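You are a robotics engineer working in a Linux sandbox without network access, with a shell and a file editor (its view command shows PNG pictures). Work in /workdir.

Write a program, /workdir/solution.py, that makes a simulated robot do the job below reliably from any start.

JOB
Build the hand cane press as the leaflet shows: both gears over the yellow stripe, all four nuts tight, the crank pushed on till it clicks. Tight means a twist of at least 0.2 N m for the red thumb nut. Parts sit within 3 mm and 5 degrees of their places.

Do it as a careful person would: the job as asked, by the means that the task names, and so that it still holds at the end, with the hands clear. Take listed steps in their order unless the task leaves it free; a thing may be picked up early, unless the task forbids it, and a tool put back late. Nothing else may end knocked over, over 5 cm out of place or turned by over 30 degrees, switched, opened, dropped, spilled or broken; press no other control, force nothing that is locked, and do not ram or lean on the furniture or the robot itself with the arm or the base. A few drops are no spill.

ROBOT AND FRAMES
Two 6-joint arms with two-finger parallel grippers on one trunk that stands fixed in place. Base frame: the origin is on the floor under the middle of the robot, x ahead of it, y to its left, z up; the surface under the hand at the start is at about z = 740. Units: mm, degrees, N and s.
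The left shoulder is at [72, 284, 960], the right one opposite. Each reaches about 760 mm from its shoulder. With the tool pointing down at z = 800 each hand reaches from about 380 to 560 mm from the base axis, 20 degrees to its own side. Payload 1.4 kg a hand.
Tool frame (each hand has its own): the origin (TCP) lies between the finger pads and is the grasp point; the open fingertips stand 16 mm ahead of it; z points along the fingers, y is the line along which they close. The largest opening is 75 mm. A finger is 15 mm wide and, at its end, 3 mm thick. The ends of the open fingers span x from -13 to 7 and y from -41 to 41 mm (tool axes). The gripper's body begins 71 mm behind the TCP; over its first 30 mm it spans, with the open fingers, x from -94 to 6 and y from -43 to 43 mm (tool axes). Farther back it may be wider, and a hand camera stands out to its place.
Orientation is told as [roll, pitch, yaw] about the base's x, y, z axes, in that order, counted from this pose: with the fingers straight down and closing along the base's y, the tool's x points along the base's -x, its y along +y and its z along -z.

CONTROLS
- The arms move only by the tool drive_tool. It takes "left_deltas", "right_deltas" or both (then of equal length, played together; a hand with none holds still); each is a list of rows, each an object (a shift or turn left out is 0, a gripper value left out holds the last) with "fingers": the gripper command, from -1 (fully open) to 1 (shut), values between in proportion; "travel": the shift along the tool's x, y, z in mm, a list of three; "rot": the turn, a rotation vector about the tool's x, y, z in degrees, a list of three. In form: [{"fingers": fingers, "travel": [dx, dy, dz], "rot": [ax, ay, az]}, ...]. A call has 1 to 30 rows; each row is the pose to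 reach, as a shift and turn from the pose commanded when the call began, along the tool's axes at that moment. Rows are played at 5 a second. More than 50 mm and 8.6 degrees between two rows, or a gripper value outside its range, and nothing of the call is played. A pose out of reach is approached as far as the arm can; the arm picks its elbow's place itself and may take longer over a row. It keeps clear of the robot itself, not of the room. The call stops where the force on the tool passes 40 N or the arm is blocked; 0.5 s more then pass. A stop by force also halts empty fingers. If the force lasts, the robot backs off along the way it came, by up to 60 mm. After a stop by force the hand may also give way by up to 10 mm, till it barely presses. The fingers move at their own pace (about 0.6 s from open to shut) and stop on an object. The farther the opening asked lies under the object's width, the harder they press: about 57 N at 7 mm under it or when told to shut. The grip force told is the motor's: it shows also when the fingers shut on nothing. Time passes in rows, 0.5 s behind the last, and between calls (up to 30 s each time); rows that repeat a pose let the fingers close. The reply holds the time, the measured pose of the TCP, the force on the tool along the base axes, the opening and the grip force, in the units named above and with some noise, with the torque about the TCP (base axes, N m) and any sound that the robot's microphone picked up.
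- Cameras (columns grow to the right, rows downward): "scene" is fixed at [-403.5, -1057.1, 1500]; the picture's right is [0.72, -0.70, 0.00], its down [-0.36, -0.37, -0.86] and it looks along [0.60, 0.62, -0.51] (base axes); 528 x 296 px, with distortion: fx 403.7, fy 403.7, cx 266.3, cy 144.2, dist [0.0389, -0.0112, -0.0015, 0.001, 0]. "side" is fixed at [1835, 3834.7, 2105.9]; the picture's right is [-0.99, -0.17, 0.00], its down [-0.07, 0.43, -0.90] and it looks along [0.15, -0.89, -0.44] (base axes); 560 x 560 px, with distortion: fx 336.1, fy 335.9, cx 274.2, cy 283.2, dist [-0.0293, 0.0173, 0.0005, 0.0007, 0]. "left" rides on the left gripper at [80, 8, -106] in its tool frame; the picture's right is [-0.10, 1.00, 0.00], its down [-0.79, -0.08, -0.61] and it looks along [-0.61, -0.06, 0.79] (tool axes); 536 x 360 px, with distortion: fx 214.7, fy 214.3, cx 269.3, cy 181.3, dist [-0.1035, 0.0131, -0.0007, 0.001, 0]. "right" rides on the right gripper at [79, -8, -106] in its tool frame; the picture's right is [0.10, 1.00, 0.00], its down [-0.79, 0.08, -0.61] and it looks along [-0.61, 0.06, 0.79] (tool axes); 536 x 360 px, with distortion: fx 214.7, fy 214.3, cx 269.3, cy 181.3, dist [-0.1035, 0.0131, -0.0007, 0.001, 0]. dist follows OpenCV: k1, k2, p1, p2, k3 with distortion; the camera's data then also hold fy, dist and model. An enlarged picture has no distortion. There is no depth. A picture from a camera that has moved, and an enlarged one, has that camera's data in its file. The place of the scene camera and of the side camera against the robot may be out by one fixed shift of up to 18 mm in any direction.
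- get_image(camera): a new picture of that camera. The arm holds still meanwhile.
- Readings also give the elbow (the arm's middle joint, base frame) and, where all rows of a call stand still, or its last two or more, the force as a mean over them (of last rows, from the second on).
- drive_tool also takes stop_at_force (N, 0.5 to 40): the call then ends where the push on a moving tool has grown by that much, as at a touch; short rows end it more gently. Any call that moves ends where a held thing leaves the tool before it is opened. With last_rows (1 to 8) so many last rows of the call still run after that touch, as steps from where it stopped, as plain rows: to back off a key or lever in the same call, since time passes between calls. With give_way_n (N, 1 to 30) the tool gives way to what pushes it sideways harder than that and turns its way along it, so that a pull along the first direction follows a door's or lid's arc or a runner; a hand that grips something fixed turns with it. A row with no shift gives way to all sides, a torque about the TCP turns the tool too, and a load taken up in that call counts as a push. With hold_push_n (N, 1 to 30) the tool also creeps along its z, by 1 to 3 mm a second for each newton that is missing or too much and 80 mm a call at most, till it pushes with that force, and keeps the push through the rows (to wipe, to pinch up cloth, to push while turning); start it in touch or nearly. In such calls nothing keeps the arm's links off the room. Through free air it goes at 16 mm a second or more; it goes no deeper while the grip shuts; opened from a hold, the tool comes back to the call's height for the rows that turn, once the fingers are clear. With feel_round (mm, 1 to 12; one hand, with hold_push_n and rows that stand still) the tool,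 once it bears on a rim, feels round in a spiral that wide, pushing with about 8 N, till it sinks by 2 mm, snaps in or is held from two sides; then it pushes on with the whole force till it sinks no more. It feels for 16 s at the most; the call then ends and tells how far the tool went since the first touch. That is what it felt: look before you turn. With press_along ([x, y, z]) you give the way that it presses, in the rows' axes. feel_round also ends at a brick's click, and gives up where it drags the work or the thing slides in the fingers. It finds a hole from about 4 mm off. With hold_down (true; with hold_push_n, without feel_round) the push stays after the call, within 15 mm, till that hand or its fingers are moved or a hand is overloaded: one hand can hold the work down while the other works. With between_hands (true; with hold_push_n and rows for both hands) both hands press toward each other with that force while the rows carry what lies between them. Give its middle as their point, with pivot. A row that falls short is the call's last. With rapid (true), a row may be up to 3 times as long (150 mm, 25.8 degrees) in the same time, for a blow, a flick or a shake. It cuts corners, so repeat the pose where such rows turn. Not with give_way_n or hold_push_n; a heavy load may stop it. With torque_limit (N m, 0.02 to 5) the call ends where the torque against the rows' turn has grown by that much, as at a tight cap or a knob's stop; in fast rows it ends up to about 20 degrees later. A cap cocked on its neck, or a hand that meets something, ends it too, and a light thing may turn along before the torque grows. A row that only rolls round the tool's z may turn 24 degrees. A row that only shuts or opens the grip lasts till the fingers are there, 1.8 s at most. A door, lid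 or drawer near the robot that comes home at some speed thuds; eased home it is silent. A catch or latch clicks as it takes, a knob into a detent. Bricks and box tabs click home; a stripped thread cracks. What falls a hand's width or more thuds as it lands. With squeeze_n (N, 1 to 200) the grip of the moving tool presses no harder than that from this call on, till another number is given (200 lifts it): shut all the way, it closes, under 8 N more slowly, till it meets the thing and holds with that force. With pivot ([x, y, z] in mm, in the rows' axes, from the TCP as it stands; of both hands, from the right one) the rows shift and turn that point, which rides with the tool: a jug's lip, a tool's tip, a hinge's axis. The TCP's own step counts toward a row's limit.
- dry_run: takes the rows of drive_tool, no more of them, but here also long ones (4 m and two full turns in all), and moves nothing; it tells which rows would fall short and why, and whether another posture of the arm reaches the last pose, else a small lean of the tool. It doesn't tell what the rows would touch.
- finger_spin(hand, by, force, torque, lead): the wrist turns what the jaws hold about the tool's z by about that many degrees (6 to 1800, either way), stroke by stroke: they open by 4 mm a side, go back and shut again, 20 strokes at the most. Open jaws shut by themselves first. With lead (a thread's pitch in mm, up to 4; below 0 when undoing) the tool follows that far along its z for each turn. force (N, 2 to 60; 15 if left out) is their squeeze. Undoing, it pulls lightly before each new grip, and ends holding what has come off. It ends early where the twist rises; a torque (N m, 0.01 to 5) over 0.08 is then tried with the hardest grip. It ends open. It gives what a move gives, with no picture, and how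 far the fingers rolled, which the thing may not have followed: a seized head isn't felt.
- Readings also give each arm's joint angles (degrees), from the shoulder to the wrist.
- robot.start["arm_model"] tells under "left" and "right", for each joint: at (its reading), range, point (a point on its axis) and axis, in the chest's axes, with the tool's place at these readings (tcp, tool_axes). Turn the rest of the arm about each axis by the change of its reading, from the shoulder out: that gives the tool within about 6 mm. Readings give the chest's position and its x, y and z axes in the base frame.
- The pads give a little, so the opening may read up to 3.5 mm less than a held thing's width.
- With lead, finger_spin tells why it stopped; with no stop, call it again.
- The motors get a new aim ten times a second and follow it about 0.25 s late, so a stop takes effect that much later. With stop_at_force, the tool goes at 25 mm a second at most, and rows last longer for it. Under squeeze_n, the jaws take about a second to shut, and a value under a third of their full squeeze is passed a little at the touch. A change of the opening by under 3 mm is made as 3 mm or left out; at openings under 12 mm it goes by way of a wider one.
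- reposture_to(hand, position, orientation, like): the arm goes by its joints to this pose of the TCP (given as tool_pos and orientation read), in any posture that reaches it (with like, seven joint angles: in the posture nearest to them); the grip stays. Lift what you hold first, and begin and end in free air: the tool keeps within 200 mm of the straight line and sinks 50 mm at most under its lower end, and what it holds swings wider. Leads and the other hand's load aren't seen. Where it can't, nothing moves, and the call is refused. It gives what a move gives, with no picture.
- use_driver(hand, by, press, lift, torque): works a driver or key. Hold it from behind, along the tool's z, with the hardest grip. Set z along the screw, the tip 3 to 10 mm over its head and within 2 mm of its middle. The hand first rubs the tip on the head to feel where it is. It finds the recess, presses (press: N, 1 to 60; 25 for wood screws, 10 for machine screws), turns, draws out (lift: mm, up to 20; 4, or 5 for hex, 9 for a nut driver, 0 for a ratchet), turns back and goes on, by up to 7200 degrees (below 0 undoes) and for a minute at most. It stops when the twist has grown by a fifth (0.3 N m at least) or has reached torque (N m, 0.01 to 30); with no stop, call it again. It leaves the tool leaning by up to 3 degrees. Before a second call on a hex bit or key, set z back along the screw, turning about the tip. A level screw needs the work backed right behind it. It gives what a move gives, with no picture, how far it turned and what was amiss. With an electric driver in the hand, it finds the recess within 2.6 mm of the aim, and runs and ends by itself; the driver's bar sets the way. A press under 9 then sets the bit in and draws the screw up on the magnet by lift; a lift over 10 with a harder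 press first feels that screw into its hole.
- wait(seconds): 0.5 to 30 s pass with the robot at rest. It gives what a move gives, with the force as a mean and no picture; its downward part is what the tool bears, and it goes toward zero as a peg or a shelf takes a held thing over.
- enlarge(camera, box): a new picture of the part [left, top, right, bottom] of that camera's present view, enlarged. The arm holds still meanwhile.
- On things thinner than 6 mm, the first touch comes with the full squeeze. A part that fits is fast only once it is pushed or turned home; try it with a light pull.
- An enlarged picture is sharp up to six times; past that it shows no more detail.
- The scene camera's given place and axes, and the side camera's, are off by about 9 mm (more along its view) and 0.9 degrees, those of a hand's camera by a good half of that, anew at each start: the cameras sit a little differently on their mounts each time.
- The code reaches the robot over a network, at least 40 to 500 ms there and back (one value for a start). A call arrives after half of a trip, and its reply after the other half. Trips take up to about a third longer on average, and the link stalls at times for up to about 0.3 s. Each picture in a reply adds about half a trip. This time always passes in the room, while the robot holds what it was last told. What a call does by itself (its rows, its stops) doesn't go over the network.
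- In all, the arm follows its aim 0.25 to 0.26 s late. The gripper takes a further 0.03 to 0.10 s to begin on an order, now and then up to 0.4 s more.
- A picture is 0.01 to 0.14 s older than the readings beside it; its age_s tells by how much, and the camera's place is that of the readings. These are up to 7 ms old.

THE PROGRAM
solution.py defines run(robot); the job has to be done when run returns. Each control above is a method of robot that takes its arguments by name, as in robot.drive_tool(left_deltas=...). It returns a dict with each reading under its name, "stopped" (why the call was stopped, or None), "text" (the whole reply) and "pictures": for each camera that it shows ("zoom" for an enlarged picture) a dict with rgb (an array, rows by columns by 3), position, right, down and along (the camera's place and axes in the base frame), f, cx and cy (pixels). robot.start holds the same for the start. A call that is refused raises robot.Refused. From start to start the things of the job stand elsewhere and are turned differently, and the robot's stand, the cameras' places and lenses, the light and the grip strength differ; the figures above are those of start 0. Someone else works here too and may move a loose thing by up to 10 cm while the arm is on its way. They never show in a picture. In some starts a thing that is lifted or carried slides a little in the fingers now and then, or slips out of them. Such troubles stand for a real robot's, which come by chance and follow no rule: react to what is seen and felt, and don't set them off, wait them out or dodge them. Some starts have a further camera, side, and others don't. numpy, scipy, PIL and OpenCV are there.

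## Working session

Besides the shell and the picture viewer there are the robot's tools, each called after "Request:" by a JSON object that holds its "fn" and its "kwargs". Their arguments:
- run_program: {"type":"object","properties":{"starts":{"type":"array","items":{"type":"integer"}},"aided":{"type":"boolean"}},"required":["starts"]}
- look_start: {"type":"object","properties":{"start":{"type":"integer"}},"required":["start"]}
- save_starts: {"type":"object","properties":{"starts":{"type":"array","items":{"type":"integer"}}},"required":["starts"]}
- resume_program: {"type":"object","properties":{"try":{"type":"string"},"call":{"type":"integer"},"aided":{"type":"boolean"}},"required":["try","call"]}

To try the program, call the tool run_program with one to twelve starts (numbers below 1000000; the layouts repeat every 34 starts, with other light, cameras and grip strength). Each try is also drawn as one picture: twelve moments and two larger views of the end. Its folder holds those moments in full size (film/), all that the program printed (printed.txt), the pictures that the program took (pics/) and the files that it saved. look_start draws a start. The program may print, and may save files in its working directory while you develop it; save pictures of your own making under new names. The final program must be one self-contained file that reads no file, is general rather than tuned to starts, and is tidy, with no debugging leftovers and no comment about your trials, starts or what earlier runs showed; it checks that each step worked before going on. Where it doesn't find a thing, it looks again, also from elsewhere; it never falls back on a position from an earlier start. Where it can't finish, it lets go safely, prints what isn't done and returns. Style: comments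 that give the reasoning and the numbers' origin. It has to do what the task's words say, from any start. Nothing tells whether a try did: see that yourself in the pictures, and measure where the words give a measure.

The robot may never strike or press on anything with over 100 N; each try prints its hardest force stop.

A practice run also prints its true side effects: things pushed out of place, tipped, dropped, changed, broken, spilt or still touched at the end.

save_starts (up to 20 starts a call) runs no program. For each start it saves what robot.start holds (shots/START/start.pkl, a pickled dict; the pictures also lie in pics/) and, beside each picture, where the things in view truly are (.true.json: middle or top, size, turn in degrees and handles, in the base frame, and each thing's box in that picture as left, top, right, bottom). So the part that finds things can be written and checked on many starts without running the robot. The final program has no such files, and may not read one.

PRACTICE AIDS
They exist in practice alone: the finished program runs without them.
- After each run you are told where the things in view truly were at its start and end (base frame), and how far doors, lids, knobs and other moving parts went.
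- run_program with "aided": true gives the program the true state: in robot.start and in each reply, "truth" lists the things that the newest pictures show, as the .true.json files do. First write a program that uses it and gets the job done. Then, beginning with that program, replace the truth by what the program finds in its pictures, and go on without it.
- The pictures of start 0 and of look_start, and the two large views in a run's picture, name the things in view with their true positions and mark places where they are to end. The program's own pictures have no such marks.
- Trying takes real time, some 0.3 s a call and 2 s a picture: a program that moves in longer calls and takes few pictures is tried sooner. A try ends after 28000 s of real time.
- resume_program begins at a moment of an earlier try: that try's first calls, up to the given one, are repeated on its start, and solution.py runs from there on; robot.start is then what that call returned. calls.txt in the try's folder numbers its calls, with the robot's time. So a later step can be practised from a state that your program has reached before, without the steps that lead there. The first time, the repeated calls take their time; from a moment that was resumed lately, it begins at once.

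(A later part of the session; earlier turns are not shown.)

View /workdir/view/a.png

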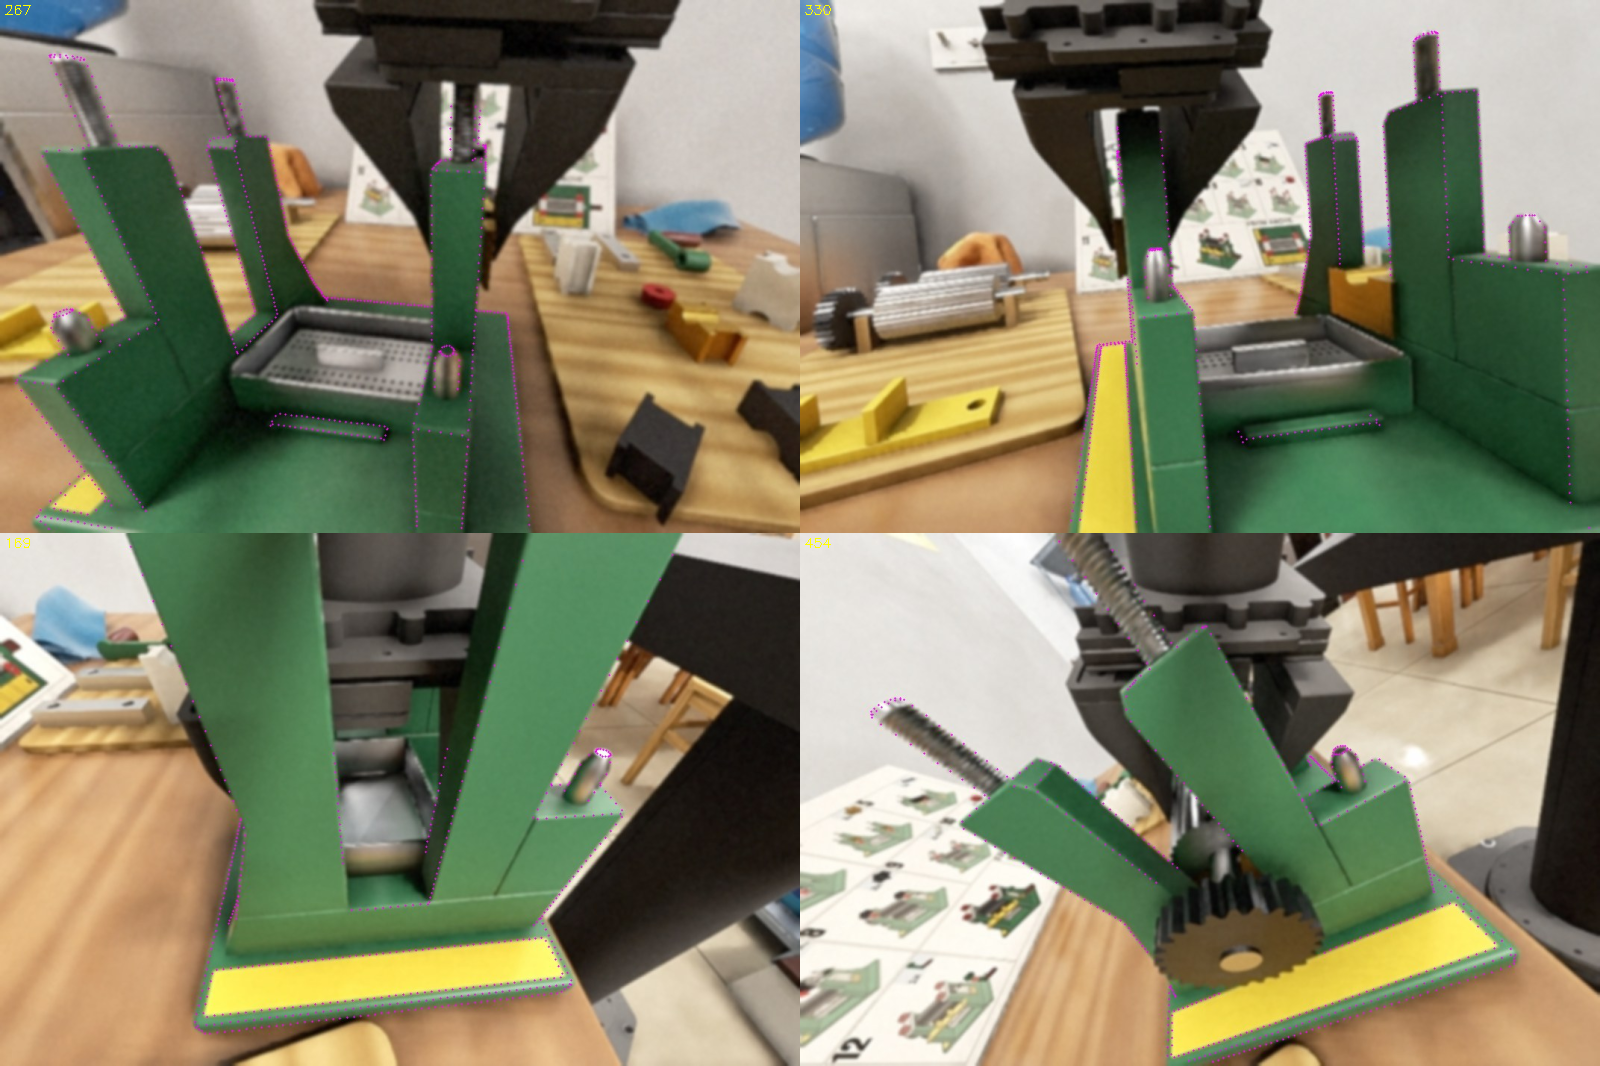

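```bash
cd /workdir; wc -l src/*.py exp/*.py tools/*; cat src/00_head.py src/10_geom.py src/20_shape.py src/30_kin.py
```

```text
    10 src/00_head.py
    86 src/10_geom.py
   142 src/20_shape.py
   101 src/30_kin.py
   102 src/40_models.py
   228 src/50_vision.py
   196 src/60_hand.py
    63 src/70_kinds.py
   211 src/75_find.py
   125 src/80_grips.py
   157 src/85_plan.py
   199 src/90_bench.py
   205 src/92_handle.py
    85 src/95_job.py
    91 exp/base.py
    24 exp/e1.py
    35 exp/e2.py
    42 exp/e3.py
    16 exp/e4.py
    99 exp/e5.py
     5 exp/r1.py
     6 exp/r2.py
    20 exp/r3.py
   132 exp/spy.py
     6 tools/build.sh
    75 tools/dev.py
    11 tools/fr.py
    28 tools/kin.py
     9 tools/mont.py
     8 tools/ov.py
    39 tools/partsP.py
    36 tools/plan_test.py
    25 tools/survey_test.py
    16 tools/truth.py
   183 tools/vis.py
  2816 total
import itertools

import cv2
import numpy as np
from scipy.optimize import least_squares
from scipy.spatial import ConvexHull
from scipy.spatial.transform import Rotation

cv2.setNumThreads(1)

# ----------------------------------------------------------------------------
# Rigid motions: 4 x 4 matrices, in mm and degrees
# ----------------------------------------------------------------------------
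UP = np.array([0.0, 0.0, 1.0])


def pose(place=(0, 0, 0), axes=None):
    T = np.eye(4)
    T[:3, 3] = place
    if axes is not None:
        T[:3, :3] = axes
    return T


def rot(axis, degrees):
    """Turn matrix about 'x', 'y' or 'z'; an array of angles gives a stack of them."""
    a = np.radians(degrees)
    k = 'xyz'.index(axis)
    i, j = (k + 1) % 3, (k + 2) % 3
    R = np.zeros(np.shape(a) + (3, 3))
    R[..., k, k] = 1
    R[..., i, i] = R[..., j, j] = np.cos(a)
    R[..., j, i] = np.sin(a)
    R[..., i, j] = -np.sin(a)
    return R


def turn(axis, degrees):
    return pose(axes=rot(axis, degrees))


def shift(x=0.0, y=0.0, z=0.0):
    return pose((x, y, z))


def from_rotvec(w):
    return cv2.Rodrigues(np.radians(np.asarray(w, float)))[0]


def rotvec(R):
    return Rotation.from_matrix(R).as_rotvec(degrees=True)


def inv(T):
    R = T[:3, :3].T
    return pose(-R @ T[:3, 3], R)


def apply(T, points):
    return np.asarray(points) @ T[:3, :3].T + T[:3, 3]


def norm(v):
    return np.sqrt(np.einsum('...i,...i', v, v))


def unit(v):
    return v / np.maximum(norm(v), 1e-9)[..., None]


def nudge(T, step):
    """T shifted by step[:3] and turned about its own origin by step[3:], both in outer axes."""
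    return pose(T[:3, 3] + step[:3], from_rotvec(step[3:]) @ T[:3, :3])


def gap(A, B):
    """The step that nudges A on to B."""
    return np.r_[B[:3, 3] - A[:3, 3], rotvec(B[:3, :3] @ A[:3, :3].T)]


def line(A, B, mm, degrees):
    """Poses from after A up to B, at most mm and degrees apart."""
    step = gap(A, B)
    n = int(max(1, np.ceil(norm(step[:3]) / mm), np.ceil(norm(step[3:]) / degrees)))
    return [nudge(A, step * k / n) for k in range(1, n + 1)]


def angle(a, b):
    return np.degrees(np.arccos(np.clip(np.sum(unit(a) * unit(b), axis=-1), -1, 1)))


def least_turn(a, b):
    """The smallest turn that takes direction a to direction b."""
    return from_rotvec(unit(np.cross(a, b)) * angle(a, b))


# ----------------------------------------------------------------------------
# Solid models: unions of convex pieces, with their edges and surface sampled
# ----------------------------------------------------------------------------
def box(x, y, z):
    return np.array(list(itertools.product(x, y, z)), float)


def prism(axis, span, outline):
    """A convex outline in the two other coordinates, drawn out along an axis."""
    k = 'xyz'.index(axis)
    return np.vstack([np.insert(np.array(outline, float), k, s, axis=1) for s in span])


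def circle(radius, middle=(0, 0), sides=20):
    a = np.arange(sides) * 2 * np.pi / sides
    return radius * np.c_[np.cos(a), np.sin(a)] + middle


def lathe(axis, profile, middle=(0, 0), sides=20):
    """A convex body of revolution; profile lists (place along the axis, radius)."""
    return np.vstack([prism(axis, [s], circle(r, middle, sides)) for s, r in profile])


def mirrored(pieces, axis):
    flip = np.where(np.arange(3) == 'xyz'.index(axis), -1, 1)
    return list(pieces) + [p * flip for p in pieces]


class Shape:
    """pieces: corner arrays of convex solids. marks: (closed outline, normal) drawn on a face.

    pitch is the distance between the sample points on edges; the surface gets one per 2 pitches.
    """

    def __init__(self, pieces, marks=(), pitch=2.0, shiny=False):
        self.pieces, self.corners = pieces, np.vstack(list(pieces) + [m for m, _ in marks])
        self.middle = (self.corners.min(0) + self.corners.max(0)) / 2
        self.radius = norm(self.corners - self.middle).max()
        planes, edges, faces, first = [], [], [], 0
        for piece in pieces:
            hull = ConvexHull(piece)
            n = hull.equations[:, :3]
            planes.append(np.unique(hull.equations.round(5) + 0.0, axis=0))
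            faces += [(piece[s], m) for s, m in zip(hull.simplices, n)]
            for i, (simplex, beside) in enumerate(zip(hull.simplices, hull.neighbors)):
                for k, j in enumerate(beside):
                    if j > i and n[i] @ n[j] < 0.9995:
                        edges.append([*(np.delete(simplex, k) + first), *n[i], *n[j]])
            first += len(piece)
        self.planes = np.vstack(planes).astype(np.float32)
        self.firsts = np.cumsum([0] + [len(p) for p in planes[:-1]])
        for outline, n in marks:
            edges += [[first + i, first + (i + 1) % len(outline), *n, *n] for i in range(len(outline))]
            first += len(outline)
        self._sample_edges(np.array(edges), pitch)
        self._sample_surface(faces, 2 * pitch)
        self.plain = np.ones(len(self.points), bool)      # edges that have the part's own colour
        self.probes = box(*zip(self.corners.min(0), self.corners.max(0)))
        self.shiny, self.views = shiny, {}

    def _sample_edges(self, edges, pitch):
        ends = edges[:, :2].astype(int)
        count = np.maximum(1, np.round(norm(np.diff(self.corners[ends], axis=1)[:, 0]) / pitch)).astype(int)
        which = np.repeat(np.arange(len(edges)), count)
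        part = np.concatenate([(np.arange(n) + 0.5) / n for n in count])[:, None]
        a, b = self.corners[ends[which, 0]], self.corners[ends[which, 1]]
        p, n1, n2 = a + part * (b - a), edges[which, 2:5], edges[which, 5:8]
        # Where two pieces join, an edge of one is no edge of the whole: there is matter beside it.
        out, side = unit(n1 + n2), unit(n1 - n2)
        free = np.ones(len(p), bool)
        for probe in (out, n1 + 0.6 * side, n2 - 0.6 * side):
            free &= self.distance(p + 0.3 * probe) > 0.02
        self.ends, self.part = ends[which][free], part[free]
        self.points, self.tangents, self.n1, self.n2 = p[free], unit(b - a)[free], n1[free], n2[free]
        bend = np.sum(self.n1 * self.n2, axis=1)
        # Facets of a round face meet at under 32 degrees and show only as its outline.
        self.sharp = (bend < 0.85) | (bend > 0.9999)

    def _sample_surface(self, faces, pitch):
        corners, normals = np.array([f for f, _ in faces]), np.array([n for _, n in faces])
        area = norm(np.cross(corners[:, 1] - corners[:, 0], corners[:, 2] - corners[:, 0])) / 2
        n = int(area.sum() / pitch ** 2) + 1
        which = np.searchsorted(np.cumsum(area), (np.arange(n) + 0.5) * area.sum() / n)
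        weights = np.random.default_rng(0).dirichlet([1, 1, 1], n)
        p = np.einsum('nk,nkj->nj', weights, corners[which])
        outer = self.distance(p + 0.3 * normals[which]) > 0.02
        self.skin, self.skin_normals = p[outer], normals[which][outer]

    def distance(self, points):
        """How far points are from the solid (negative inside); errs on the near side at corners."""
        d = np.asarray(points, np.float32) @ self.planes[:, :3].T + self.planes[:, 3]
        return np.maximum.reduceat(d, self.firsts, axis=-1).min(-1)

    def hides(self, points, eye, grown):
        """For each point, whether the solid, grown by so many mm, lies between it and the eye."""
        ray = points - eye
        along = np.clip(ray @ (self.middle - eye) / np.sum(ray * ray, axis=1), 0, 1)
        near = norm(eye + along[:, None] * ray - self.middle) < self.radius + abs(grown)
        hidden = np.zeros(len(points), bool)
        if near.any():
            at_point = points[near].astype(np.float32) @ self.planes[:, :3].T + (self.planes[:, 3] - grown)
            at_eye = (self.planes[:, :3] @ eye + self.planes[:, 3] - grown).astype(np.float32)
            with np.errstate(divide='ignore', invalid='ignore'):
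                t = at_point / (at_point - at_eye)
            enter = np.where(at_point > 0, np.where(at_eye > 0, 2, t), 0)
            leave = np.where((at_eye > 0) & (at_point <= 0), t, 1)
            hidden[near] = (np.maximum.reduceat(enter, self.firsts, axis=1)
                            < np.minimum.reduceat(leave, self.firsts, axis=1)).any(1)
        return hidden

    def seen_edges(self, eye, most=None):
        """Edge samples that an eye (in the shape's axes) sees, and which of them are outline."""
        view = unit(eye - self.points)
        f1, f2 = np.sum(view * self.n1, axis=1), np.sum(view * self.n2, axis=1)
        outline = (f1 > 0) != (f2 > 0)
        seen = np.flatnonzero(outline | (self.sharp & (f1 > 0.12) & (f2 > 0.12)))
        if most and len(seen) > 2 * most:
            seen = seen[np.linspace(0, len(seen) - 1, 2 * most).astype(int)]
        seen = seen[~self.hides(self.points[seen], eye, -0.05)]
        return seen, outline[seen]

    def seen_skin(self, eye, most):
        seen = np.flatnonzero(np.sum(unit(eye - self.skin) * self.skin_normals, axis=1) > 0.2)
        if len(seen) > most:
            seen = seen[np.linspace(0, len(seen) - 1, most).astype(int)]
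        return seen[~self.hides(self.skin[seen], eye, -0.05)]

    def coloured(self, skin, up):
        """Which surface samples show the part's own colour: the sides of a shiny part mirror the table."""
        return np.sum(self.skin_normals[skin] * up[..., None, :], axis=-1) > (0.5 if self.shiny else -2)

    def view(self, direction):
        """Even draws of the edge, outline and surface samples seen from about this direction."""
        key = tuple(np.round(unit(direction) * 4).astype(int))
        if key not in self.views:
            eye = self.middle + unit(np.array(key) + (0.03, 0.05, 0.07)) * (200 + 2 * self.radius)
            edges, outline = self.seen_edges(eye, 150)
            self.views[key] = [a[np.linspace(0, len(a) - 1, n).astype(int)] for a, n in
                               ((edges, 64), (edges[outline], 32), (self.seen_skin(eye, 80), 24))]
        return self.views[key]


# ----------------------------------------------------------------------------
# Arm kinematics. Lengths and ranges are those of robot.start['arm_model'].
# Joints: shoulder yaw, shoulder pitch, elbow, wrist pitch, wrist yaw, roll.
# ----------------------------------------------------------------------------
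SIDES = {'left': 1, 'right': -1}
SHOULDER_Z = 960.0
UPPER_ARM, FOREARM, FOREARM_BEND = 264.0, np.hypot(245, 60), np.arctan2(60, 245)
WRIST, HAND, TCP_OFF_AXIS = 74.0, 166.3, 44.1
TOOL_AXES = np.array([[0, 0, 1.0], [0, 1, 0], [-1, 0, 0]])
TOOL_DOWN = np.diag([-1.0, 1, -1])
LOWEST = np.array([-100.0, -60, 22, -88, -88, -118])      # the elbow is straight at 14 degrees
HIGHEST = np.array([100.0, 110, 160, 88, 88, 118])


def shoulder(side):
    return np.array([60.0, 300.0 * side, SHOULDER_Z])


def wrist_point(q):
    """Reach and height of the wrist's pitch joint, from the shoulder's pitch joint."""
    a = np.radians(q[..., 1])
    b = a + np.radians(q[..., 2]) - FOREARM_BEND
    return UPPER_ARM * np.sin(a) + FOREARM * np.sin(b), UPPER_ARM * np.cos(a) + FOREARM * np.cos(b)


def two_links(reach, height):
    """Shoulder pitch and elbow for a wrist point; out of reach the arm is straight."""
    cosine = (reach ** 2 + height ** 2 - UPPER_ARM ** 2 - FOREARM ** 2) / (2 * UPPER_ARM * FOREARM)
    e = np.arccos(np.clip(cosine, -1, 1))
    a = np.arctan2(reach, height) - np.arctan2(FOREARM * np.sin(e), UPPER_ARM + FOREARM * np.cos(e))
    return np.degrees(a), np.degrees(e + FOREARM_BEND)


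def forward(side, q):
    """Tool pose for joint angles; takes stacks too."""
    q = np.asarray(q, float)
    pitch = q[..., 1] + q[..., 2] + q[..., 3] - 90
    reach, height = wrist_point(q)
    reach, height = reach + 20 + WRIST * np.cos(np.radians(pitch)), height - WRIST * np.sin(np.radians(pitch))
    yaw = rot('z', q[..., 0])
    R = yaw @ rot('y', pitch) @ rot('z', -q[..., 4]) @ rot('x', q[..., 5]) @ TOOL_AXES
    T = np.zeros(q.shape[:-1] + (4, 4))
    T[..., :3, :3], T[..., 3, 3] = R, 1
    T[..., :3, 3] = (shoulder(side) + yaw[..., 0] * reach[..., None] + UP * height[..., None]
                     + HAND * R[..., 2] + TCP_OFF_AXIS * R[..., 0])
    return T


def joints(side, T):
    """Joint angles for a tool pose; takes stacks too. See slack() for whether they can be had."""
    R = T[..., :3, :3]
    w = T[..., :3, 3] - HAND * R[..., 2] - TCP_OFF_AXIS * R[..., 0] - shoulder(side)
    yaw = np.degrees(np.arctan2(w[..., 1], w[..., 0]))
    R = rot('z', -yaw) @ R
    swing = -np.degrees(np.arcsin(np.clip(R[..., 1, 2], -1, 1)))
    pitch = np.arctan2(-R[..., 2, 2], R[..., 0, 2])
    a, e = two_links(norm(w[..., :2]) - 20 - WRIST * np.cos(pitch), w[..., 2] + WRIST * np.sin(pitch))
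    pitch = np.degrees(pitch)
    M = rot('z', swing) @ rot('y', -pitch) @ R @ TOOL_AXES.T
    return np.stack([yaw, a, e, pitch - a - e + 90, swing, np.degrees(np.arctan2(M[..., 2, 1], M[..., 1, 1]))], -1)


def slack(q):
    """Degrees to the nearest joint limit; the elbow counts a third, as it swings fast near full reach."""
    room = np.minimum(q - LOWEST, HIGHEST - q)
    room[..., 2] /= 3
    return room.min(-1)


def sag(q):
    """How far the arm's weight bends the three pitch joints beyond their readings, in degrees.

    Each bends in step with the levers of what hangs on it; the rates come from sightings of a fixed thing.
    """
    elbow, wrist = UPPER_ARM * np.sin(np.radians(q[..., 1])), wrist_point(q)[0]
    pitch = np.radians(q[..., 1] + q[..., 2] + q[..., 3] - 90)
    hand = (WRIST + 56 * np.cos(np.radians(q[..., 4]))) * np.cos(pitch)
    bend = np.zeros_like(q)
    bend[..., 1], bend[..., 2] = (elbow + 2 * wrist + hand) / 1800, (2 * (wrist - elbow) + hand) / 1400
    bend[..., 3] = hand / 280
    return bend


def levers(side, q, point):
    """How many mm a point (tool axes) rises for each degree of each joint; takes stacks too."""
    T = forward(side, q[..., None, :] + np.vstack([np.zeros(6), 0.1 * np.eye(6)]))
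    z = T[..., 2, :3] @ point + T[..., 2, 3]
    return (z[..., 1:] - z[..., :1]) / 0.1


def raised(q, height):
    """The posture with the wrist at least this high above the shoulder, drawn in if it must be."""
    reach, now = wrist_point(q)
    if height <= now:
        return q
    out = q.copy()
    out[1:3] = two_links(min(reach, np.sqrt(495 ** 2 - height ** 2)), height)
    out[3] = np.clip(q[1:4].sum() - out[1:3].sum(), -80, 80)
    return out
```

```bash
cd /workdir; cat src/40_models.py src/50_vision.py
```

```text
# ----------------------------------------------------------------------------
# The kit. Sizes were measured in enlarged pictures of the parts.
# Press axes: origin under the middle of the base, x along the rollers to the
# crank, y away from the feed side, z up. Each part's axes are those of the
# press when it is in its place, with the origin in its middle.
# ----------------------------------------------------------------------------
TABLE_Z = 740.0
BOARD = 8.0           # thickness of the two boards that the parts lie on
CHEEK_X = 64.0        # middle of a cheek
STUD_Y, STUD_TOP, POST_TOP = 30.0, 181.5, 153.0
PIN_Y, PIN_TOP, PIER_TOP = -59.2, 103.7, 86.9
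FLOOR_TOP, WALL_TOP = 14.4, 43.5


def face_circle(axis, place, radius, middle, facing):
    return prism(axis, [place], circle(radius, middle, 16)), np.eye(3)['xyz'.index(axis)] * facing


def frame_shape():
    x = (CHEEK_X - 7.7, CHEEK_X + 7.7)
    post = prism('x', x, [(16.3, WALL_TOP), (41.7, WALL_TOP), (41.7, POST_TOP), (20.3, POST_TOP), (16.3, POST_TOP - 4)])
    stud = lathe('z', [(POST_TOP, 3.7), (STUD_TOP - 0.7, 3.7), (STUD_TOP, 3.2)], (CHEEK_X, STUD_Y), 16)
    pin = lathe('z', [(PIER_TOP, 3.7), (PIN_TOP - 3.9, 3.7), (PIN_TOP, 2)], (CHEEK_X, PIN_Y), 16)
    wall = prism('x', x, [(-71.9, FLOOR_TOP), (72.4, FLOOR_TOP), (57.8, WALL_TOP), (-71.9, WALL_TOP)])
    pier = box(x, (-71.9, -41.7), (WALL_TOP, PIER_TOP))
    gusset = prism('x', x, [(41.7, WALL_TOP), (57.8, WALL_TOP), (41.7, 88.9)])
    cheek = mirrored([post, stud], 'y') + [pin, wall, pier, gusset]
    rails = mirrored([box((-30.4, 30.4), (28.2, 34), (FLOOR_TOP, 16.8))], 'y')
    stripe = prism('z', [FLOOR_TOP], [(-96.2, -75), (-77.6, -75), (-77.6, 75), (-96.2, 75)])
    shape = Shape(mirrored(cheek, 'x') + rails + [box((-99.3, 99.3), (-77.5, 77.5), (2.3, FLOOR_TOP))], [(stripe, UP)], 3.0)
    x, y, z = shape.points.T
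    shape.plain = (z < np.where(y < -50, PIER_TOP, POST_TOP) + 0.1) & (x > -75)      # not steel, not the stripe
    return shape


def block_shape(half, saddle_up, saddle_down):
    """A web between the posts with a flange on each face, and half-round saddles for the shafts."""
    a = np.radians([0, 22.5, 45, 67.5, 90])
    ys, depths = [*(7.5 * np.sin(a)), 15.3], [*(7.5 * np.cos(a)), 0]
    slices = [prism('x', (-12.6, 12.6), [(ys[k], z) for k in (i, i + 1) for z in
                                        (half - saddle_up * depths[k], saddle_down * depths[k] - half)])
              for i in range(5)]
    return Shape(mirrored(slices + mirrored([box((8.7, 12.6), (15.3, 19.9), (-half, half))], 'x'), 'y'), pitch=1.0)


def bridge_shape():
    holes = [face_circle('z', 6.8 * s, 5, (0, STUD_Y * t), s) for s in (1, -1) for t in (1, -1)]
    return Shape([box((-11, 11), (-43.9, 43.9), (-6.8, 6.8))], holes, 1.5, shiny=True)


def nut_shape():
    """A red knurled body on a brass boss."""
    shape = Shape([lathe('z', [(-3.6, 12.7), (8, 12.7)], sides=24), lathe('z', [(-8, 6.5), (-3.6, 6.5)], sides=16)],
                  [face_circle('z', 8 * s, 4, (0, 0), s) for s in (1, -1)], 1.0)
    shape.plain = shape.points[:, 2] > -3.7
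    return shape


def feed_shape():
    holes = [face_circle('z', z, 5, (CHEEK_X * t, 0), s) for s, z in ((1, -7.4), (-1, -12)) for t in (1, -1)]
    fins = mirrored([box((18.1, 23.8), (-15.3, 15.3), (-7.4, 11.3))], 'x')
    return Shape([box((-74, 74), (-15.3, 15.3), (-12, -7.4))] + fins, holes, 1.5)


def pan_shape():
    def wall(low, high):
        return np.array([(*p, -13.3) for p in low] + [(*p, 13.3) for p in high])
    side = wall(itertools.product((-52.8, 52.8), (26.2, 27.3)), itertools.product((-54, 54), (27.3, 28.4)))
    end = wall(itertools.product((51.7, 52.8), (-27.3, 27.3)), itertools.product((52.9, 54), (-28.4, 28.4)))
    return Shape(mirrored([side], 'y') + mirrored([end], 'x') + [box((-52.8, 52.8), (-27.3, 27.3), (-13.3, -12))], pitch=1.5, shiny=True)


def strainer_shape():
    feet = mirrored(mirrored([box((38, 42), (14, 18), (-10.5, -3.5))], 'x'), 'y')
    return Shape([box((-49, 49), (-24, 24), (-3.5, -2)), box((-20, 20), (-1.5, 1.5), (-2, 10.6))] + feet, pitch=1.5)


def roller_shape(end):
    return Shape([lathe('x', [(-92, 26.5), (-80, 26.5)], sides=32), lathe('x', [(-50.2, 23), (50.2, 23)], sides=32),
                  lathe('x', [(-80, 6.8), (end - 1, 6.8), (end, 6)], sides=16)], [face_circle('x', -92, 7, (0, 0), -1)])


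def crank_shape():
    """The origin is the mouth of the socket; the arm hangs down."""
    end = (0, -73.3)
    return Shape([lathe('x', [(0, 11.7), (1, 12.7), (23.3, 12.7), (24.3, 11.7)], sides=24),
                  box((1.6, 7.3), (-7.8, 7.8), (end[1], 0)), lathe('x', [(1.3, 10.2), (8.2, 10.2)], end),
                  lathe('x', [(8.2, 7.8), (22, 10.2), (56.2, 10.2), (58.9, 6)], end)],
                 [face_circle('x', 0, 8.4, (0, 0), -1)], 1.5)


# One finger in tool axes, from its inner face: z, lowest x, highest x, thickness at these two, set-back.
FINGER = np.array([(13.3, -5.1, 6.1, 1.0, 2.5, 0), (3.7, -14.2, 6.2, 1.1, 4.2, 0), (-13.7, -28.4, 6.7, 5.5, 7.2, 0.7),
                   (-32.7, -44.1, 7.2, 12.1, 14.7, 1.8), (-50.7, -64.5, 6.3, 21.5, 23.4, 1.5), (-64.7, -95, 6.9, 25.6, 28, 0.9)])


def finger_pieces(opening):
    cuts = [np.array([(lo, back, z), (hi, back, z), (hi, t_hi, z), (lo, t_lo, z)]) + (0, opening / 2, 0)
            for z, lo, hi, t_lo, t_hi, back in FINGER]
    return [np.vstack(cuts[i:i + 2]) for i in range(len(cuts) - 1)]


# ----------------------------------------------------------------------------
# Pictures, and fitting a shape's edges to them
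# ----------------------------------------------------------------------------
def ramp(value, zero, one):
    return np.clip((value - zero) / (one - zero), 0, 1)


# Each camera's gains are set so that the table top shows as TABLE_RGB. Colours are then told by
# x = log(red / green), y = log(green / blue) and brightness v; wood has x 0.1 to 0.4, y 0.25 to 0.65.
TABLE_RGB = np.array([160.0, 117, 80])
COLOURS = {
    'green': lambda x, y, v: ramp(x, -0.1, -0.3) * ramp(y, 0.0, 0.15),
    'red': lambda x, y, v: ramp(x - 0.3 * y, 0.5, 0.75),
    'brass': lambda x, y, v: ramp(y, 0.62, 0.8) * ramp(x, 0.1, 0.2) * ramp(x, 1.0, 0.8),
    'yellow': lambda x, y, v: ramp(y, 0.62, 0.8) * ramp(x - 0.1 * y, 0.18, 0.08),
    'grey': lambda x, y, v: ramp(np.abs(y), 0.28, 0.16) * ramp(np.abs(x), 0.25, 0.15),
    'white': lambda x, y, v: COLOURS['grey'](x, y, v) * ramp(v, 80, 130),
    'dark': lambda x, y, v: ramp(v, 90, 65) * ramp(y, 0.75, 0.6) * ramp(np.abs(x - 0.2), 0.5, 0.35),
    'grey or dark': lambda x, y, v: np.maximum(COLOURS['grey'](x, y, v), COLOURS['dark'](x, y, v)),
    'green or red': lambda x, y, v: np.maximum(COLOURS['green'](x, y, v), COLOURS['red'](x, y, v)),
    'wood': lambda x, y, v: ramp(np.abs(y - 0.46), 0.28, 0.2) * ramp(np.abs(x - 0.27), 0.26, 0.2) * ramp(v, 55, 75),
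    'board': lambda x, y, v: COLOURS['wood'](x, y, v) * ramp(y - 1.8 * x, -0.04, 0.04),
}


def camera_pose(data):
    u, _, v = np.linalg.svd(np.array([data['right'], data['down'], data['along']]).T)
    return pose(data['position'], u @ v)


def sample(image, u):
    u = u.astype(np.float32)
    return cv2.remap(image, u[..., 0], u[..., 1], cv2.INTER_LINEAR, borderMode=cv2.BORDER_REPLICATE)


class Picture:
    """An enlarged (so undistorted) picture. camera: its best known pose; screens: what hides the view."""

    def __init__(self, data, camera, screens, gains):
        self.camera, self.eye, self.screens, self.gains = camera, camera[:3, 3], list(screens), gains
        self.f, self.middle = data['f'], np.array([data['cx'], data['cy']])
        self.rgb = cv2.GaussianBlur(data['rgb'].astype(np.float32), (0, 0), 0.9)
        self.size = np.array(self.rgb.shape[1::-1])
        self.gx = cv2.Sobel(self.rgb, cv2.CV_32F, 1, 0, ksize=3, scale=1 / 8)
        self.gy = cv2.Sobel(self.rgb, cv2.CV_32F, 0, 1, ksize=3, scale=1 / 8)
        self.maps = {}

    def project(self, points):
        X = (points - self.eye) @ self.camera[:3, :3]
        depth = np.maximum(X[..., 2], 1.0)
        return X[..., :2] / depth[..., None] * self.f + self.middle, depth

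    def ray(self, u):
        x = (np.asarray(u) - self.middle) / self.f
        return np.concatenate([x, np.ones_like(x[..., :1])], -1) @ self.camera[:3, :3].T

    def on_level(self, u, z):
        ray = self.ray(u)
        return self.eye + ray * ((z - self.eye[2]) / np.minimum(ray[..., 2], -0.02))[..., None]

    def inside(self, u, margin=2):
        return np.all((u >= margin) & (u <= self.size - 1 - margin), axis=-1)

    def shows(self, points, screens=()):
        u, depth = self.project(points)
        seen = self.inside(u) & (depth > 20)
        screens = [*self.screens, *screens]
        if screens and seen.any():
            # Only a screen whose ball comes near the bundle of rays needs the full test.
            middle = points[seen].mean(0)
            ray, balls = middle - self.eye, np.array([T[:3, :3] @ shape.middle + T[:3, 3] for shape, T, _ in screens])
            apart = norm(self.eye + np.clip((balls - self.eye) @ ray / (ray @ ray), 0, 1)[:, None] * ray - balls)
            for (shape, T, grown), room in zip(screens, apart - norm(points[seen] - middle).max()):
                if room < shape.radius + 3:
                    back = inv(T)
                    seen[seen] = ~shape.hides(apply(back, points[seen]), apply(back, self.eye), grown)
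        return seen

    def colour(self, name):
        """How well each pixel suits a colour, from 0 to 1."""
        if name not in self.maps:
            r, g, b = (self.rgb * self.gains + 6).astype(np.float32).transpose(2, 0, 1)
            self.maps[name] = COLOURS[name](np.log(r / g), np.log(g / b), np.maximum(r, g))
        return self.maps[name]

    def shrunk(self, image, scale):
        return cv2.resize(image, None, fx=scale, fy=scale, interpolation=cv2.INTER_AREA)

    def ridges(self, scale):
        """Edge strength in 8 directions, shrunk and smeared so that a rough guess still meets it."""
        if scale in self.maps:
            return self.maps[scale]
        fine = min(1.0, 3 * scale)
        rgb = self.shrunk(self.rgb, fine)
        gx, gy = [cv2.Sobel(rgb, cv2.CV_32F, *d, ksize=3, scale=1 / 8) / (rgb + 25) for d in ((1, 0), (0, 1))]
        xx, xy, yy = (gx * gx).sum(2), (gx * gy).sum(2), (gy * gy).sum(2)
        maps, size = [], self.shrunk(self.rgb, scale).shape[1::-1]
        for a in np.arange(8) * np.pi / 8:
            along = np.maximum(float(np.cos(a) ** 2) * xx + float(np.sin(2 * a)) * xy + float(np.sin(a) ** 2) * yy, 0)
            e = np.maximum(np.sqrt(along) - 1.5 * np.sqrt(np.maximum(xx + yy - along, 0)), 0)
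            e = cv2.dilate((e / (e + 0.04)).astype(np.float32), np.ones((5, 5)))
            maps.append(cv2.resize(e, size, interpolation=cv2.INTER_AREA))
        return self.maps.setdefault(scale, np.array(maps))


class Edges:
    """A shape's edge samples that a picture should show, with the picture's edges near each."""

    def __init__(self, picture, shape, T, reach, colour=None, screens=(), most=400):
        k, outline = shape.seen_edges(apply(inv(T), picture.eye), most)
        X = apply(T, shape.points[k])
        u, depth = picture.project(X)
        tangent = picture.project(X + 0.1 * shape.tangents[k] @ T[:3, :3].T)[0] - u
        keep = picture.shows(X, screens) & (norm(tangent) * depth / picture.f > 0.025)
        self.share = keep.mean() if len(k) else 0.0
        self.index, self.outline, self.X, self.u, depth, tangent = [a[keep] for a in (k, outline, X, u, depth, unit(tangent))]
        self.count = len(self.index)
        if not self.count:
            return
        n = np.c_[tangent[:, 1], -tangent[:, 0]]
        out = picture.project(self.X + 0.1 * (shape.n1 + shape.n2)[self.index] @ T[:3, :3].T)[0] - self.u
        self.n = n * np.where(np.sum(out * n, axis=1) < 0, -1, 1)[:, None]
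        x = (self.u - picture.middle) / picture.f
        # Pixels along the normal for each mm and degree that the shape is nudged.
        J = (np.c_[self.n, -np.sum(self.n * x, axis=1)] * (picture.f / depth)[:, None]) @ picture.camera[:3, :3].T
        self.J = np.c_[J, np.radians(np.cross(self.X - T[:3, 3], J))]
        self._search(picture, reach, None if shape.shiny else colour, shape.plain[self.index])

    def _search(self, picture, reach, colour, plain):
        steps = np.arange(-reach - 1, reach + 2)
        n = self.n[:, None].astype(np.float32)
        grid = self.u[:, None] + steps[:, None] * n
        gx, gy = sample(picture.gx, grid), sample(picture.gy, grid)
        along, across = gx * n[..., :1] + gy * n[..., 1:], gx * n[..., 1:] - gy * n[..., :1]
        # The place of an edge comes from the plain gradient, its weight from the contrast.
        size = norm(along)
        a, b, c = size[:, :-2], size[:, 1:-1], size[:, 2:]
        peak = (b >= a) & (b > c)
        offset = steps[1:-1] + np.where(peak, 0.5 * (a - c) / np.minimum(a - 2 * b + c, -1e-6), 0)
        level = sample(picture.rgb, grid) + 25
        e = np.maximum(norm(along / level) - 1.2 * norm(across / level) - 0.004, 0)[:, 1:-1] * peak
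        weight = e / (e + 0.04)
        if colour:
            inner, outer = [sample(picture.colour(colour), grid[:, 1:-1] + s * n) for s in (-3, 3)]
            suits = np.where(self.outline[:, None], inner * (1 - 0.5 * outer), np.minimum(inner, outer))
            weight = weight * np.where(plain[:, None], 0.1 + 0.9 * suits, 1)
        best = np.argsort(-weight, axis=1)[:, :4]
        self.offset, self.weight = np.take_along_axis(offset, best, 1), np.take_along_axis(weight, best, 1)

    def solve(self, widths, stiffness, pull):
        """The nudge that best lays the samples on edges, each choosing softly among its candidates."""
        step = np.zeros(6)
        for width in widths:
            p = self.weight * np.exp(-0.5 * ((self.offset - (self.J @ step)[:, None]) / width) ** 2)
            total = p.sum(1)
            self.met = total / (total + 0.1)
            self.aim = (p * self.offset).sum(1) / (total + 1e-9)
            self.trust = 0.2 * self.met / width ** 2      # neighbouring samples err alike: one in five counts
            self.information = (self.J.T * self.trust) @ self.J
            step = np.linalg.solve(self.information + stiffness, (self.J.T * self.trust) @ self.aim + stiffness @ pull)
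        return step


def springs(mm, degrees, axes=None):
    """Stiffness of a belief about a pose that is good to so many mm and degrees along the given axes."""
    K = np.diag(1 / np.r_[np.broadcast_to(mm, 3), np.broadcast_to(degrees, 3)] ** 2.0)
    if axes is None:
        return K
    R = np.kron(np.eye(2), axes)
    return R @ K @ R.T


def fit(picture, shape, T, stiffness, reaches, colour=None, screens=(), belief=None, most=400):
    """Refines pose T. Returns it with the share of its visible edges that were met, and those edges."""
    belief = T if belief is None else belief
    for reach in reaches:
        edges = Edges(picture, shape, T, reach, colour, screens, most)
        if edges.count < 20:
            return T, 0.0, edges
        T = nudge(T, edges.solve(np.geomspace(reach / 2, max(reach / 5, 0.9), 4), stiffness, gap(T, belief)))
    return T, edges.met.mean(), edges


def guesses(picture, shape, colour, poses, window, count, grain=0.1):
    """Slides each pose over the picture by up to window radii; returns the best few that differ.

    The score adds edges met and the part's colour inside its outline, less that colour just outside.
    """
    middles = poses[:, :3, :3] @ shape.middle + poses[:, :3, 3]
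    radius = shape.radius * picture.f / np.median(picture.project(middles)[1])
    scale = min(1.0, 1.25 ** -round(np.log(grain * radius) / np.log(1.25)))      # in steps, so that the maps are shared
    half = int(np.ceil(window * radius * scale))
    tint = picture.shrunk(picture.colour(colour), scale)
    maps = np.concatenate([picture.ridges(scale), tint[None]])
    maps = np.pad((maps * 255).astype(np.uint8), ((0, 0), (2 * half + 1,) * 2, (2 * half + 1,) * 2), constant_values=40)
    windows = np.lib.stride_tricks.sliding_window_view(maps, (2 * half + 1,) * 2, axis=(1, 2))

    def project(points):
        return (picture.project(points @ poses[:, :3, :3].transpose(0, 2, 1) + poses[:, None, :3, 3])[0] + 0.5) * scale - 0.5

    def mean(layer, u, counted=None):
        x, y = [np.clip(np.round(u[..., k]).astype(int) + half + 1, 0, windows.shape[2 - k] - 1) for k in (0, 1)]
        counted = np.ones(x.shape, bool) if counted is None else counted
        total = (windows[layer, y, x] * counted[..., None, None]).sum(1, dtype=np.uint16)
        return total / (255.0 * np.maximum(counted.sum(1), 1))[:, None, None]

    views = [shape.view(d) for d in np.einsum('nji,nj->ni', poses[:, :3, :3], picture.eye - middles)]
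    edge, rim, skin = [np.array(a) for a in zip(*views)]
    u = project(shape.points[edge])
    t = project(shape.points[edge] + shape.tangents[edge]) - u
    score = mean(np.round(np.arctan2(-t[..., 0], t[..., 1]) * 8 / np.pi).astype(int) % 8, u)
    u = project(shape.points[rim])
    out = unit(project(shape.points[rim] + shape.n1[rim] + shape.n2[rim]) - u)
    inner = mean(8, project(shape.skin[skin]), shape.coloured(skin, poses[:, 2, :3]))
    score += 0.4 * (inner + (inner if shape.shiny else mean(8, u - out)) - mean(8, u + 1.5 * out))
    score = score.reshape(len(poses), -1)
    found = []
    for i in np.argsort(-score.max(1))[:20 * count]:
        slid = np.array(np.divmod(score[i].argmax(), 2 * half + 1))[::-1] - half
        T = poses[i].copy()
        T[:3, 3] += picture.camera[:3, :2] @ slid * picture.project(middles[i])[1] / (scale * picture.f)
        if all(norm(apply(T, shape.probes) - apply(other, shape.probes)).max() > 0.3 * shape.radius for other in found):
            found.append(T)
        if len(found) == count:
            break
    return found
```

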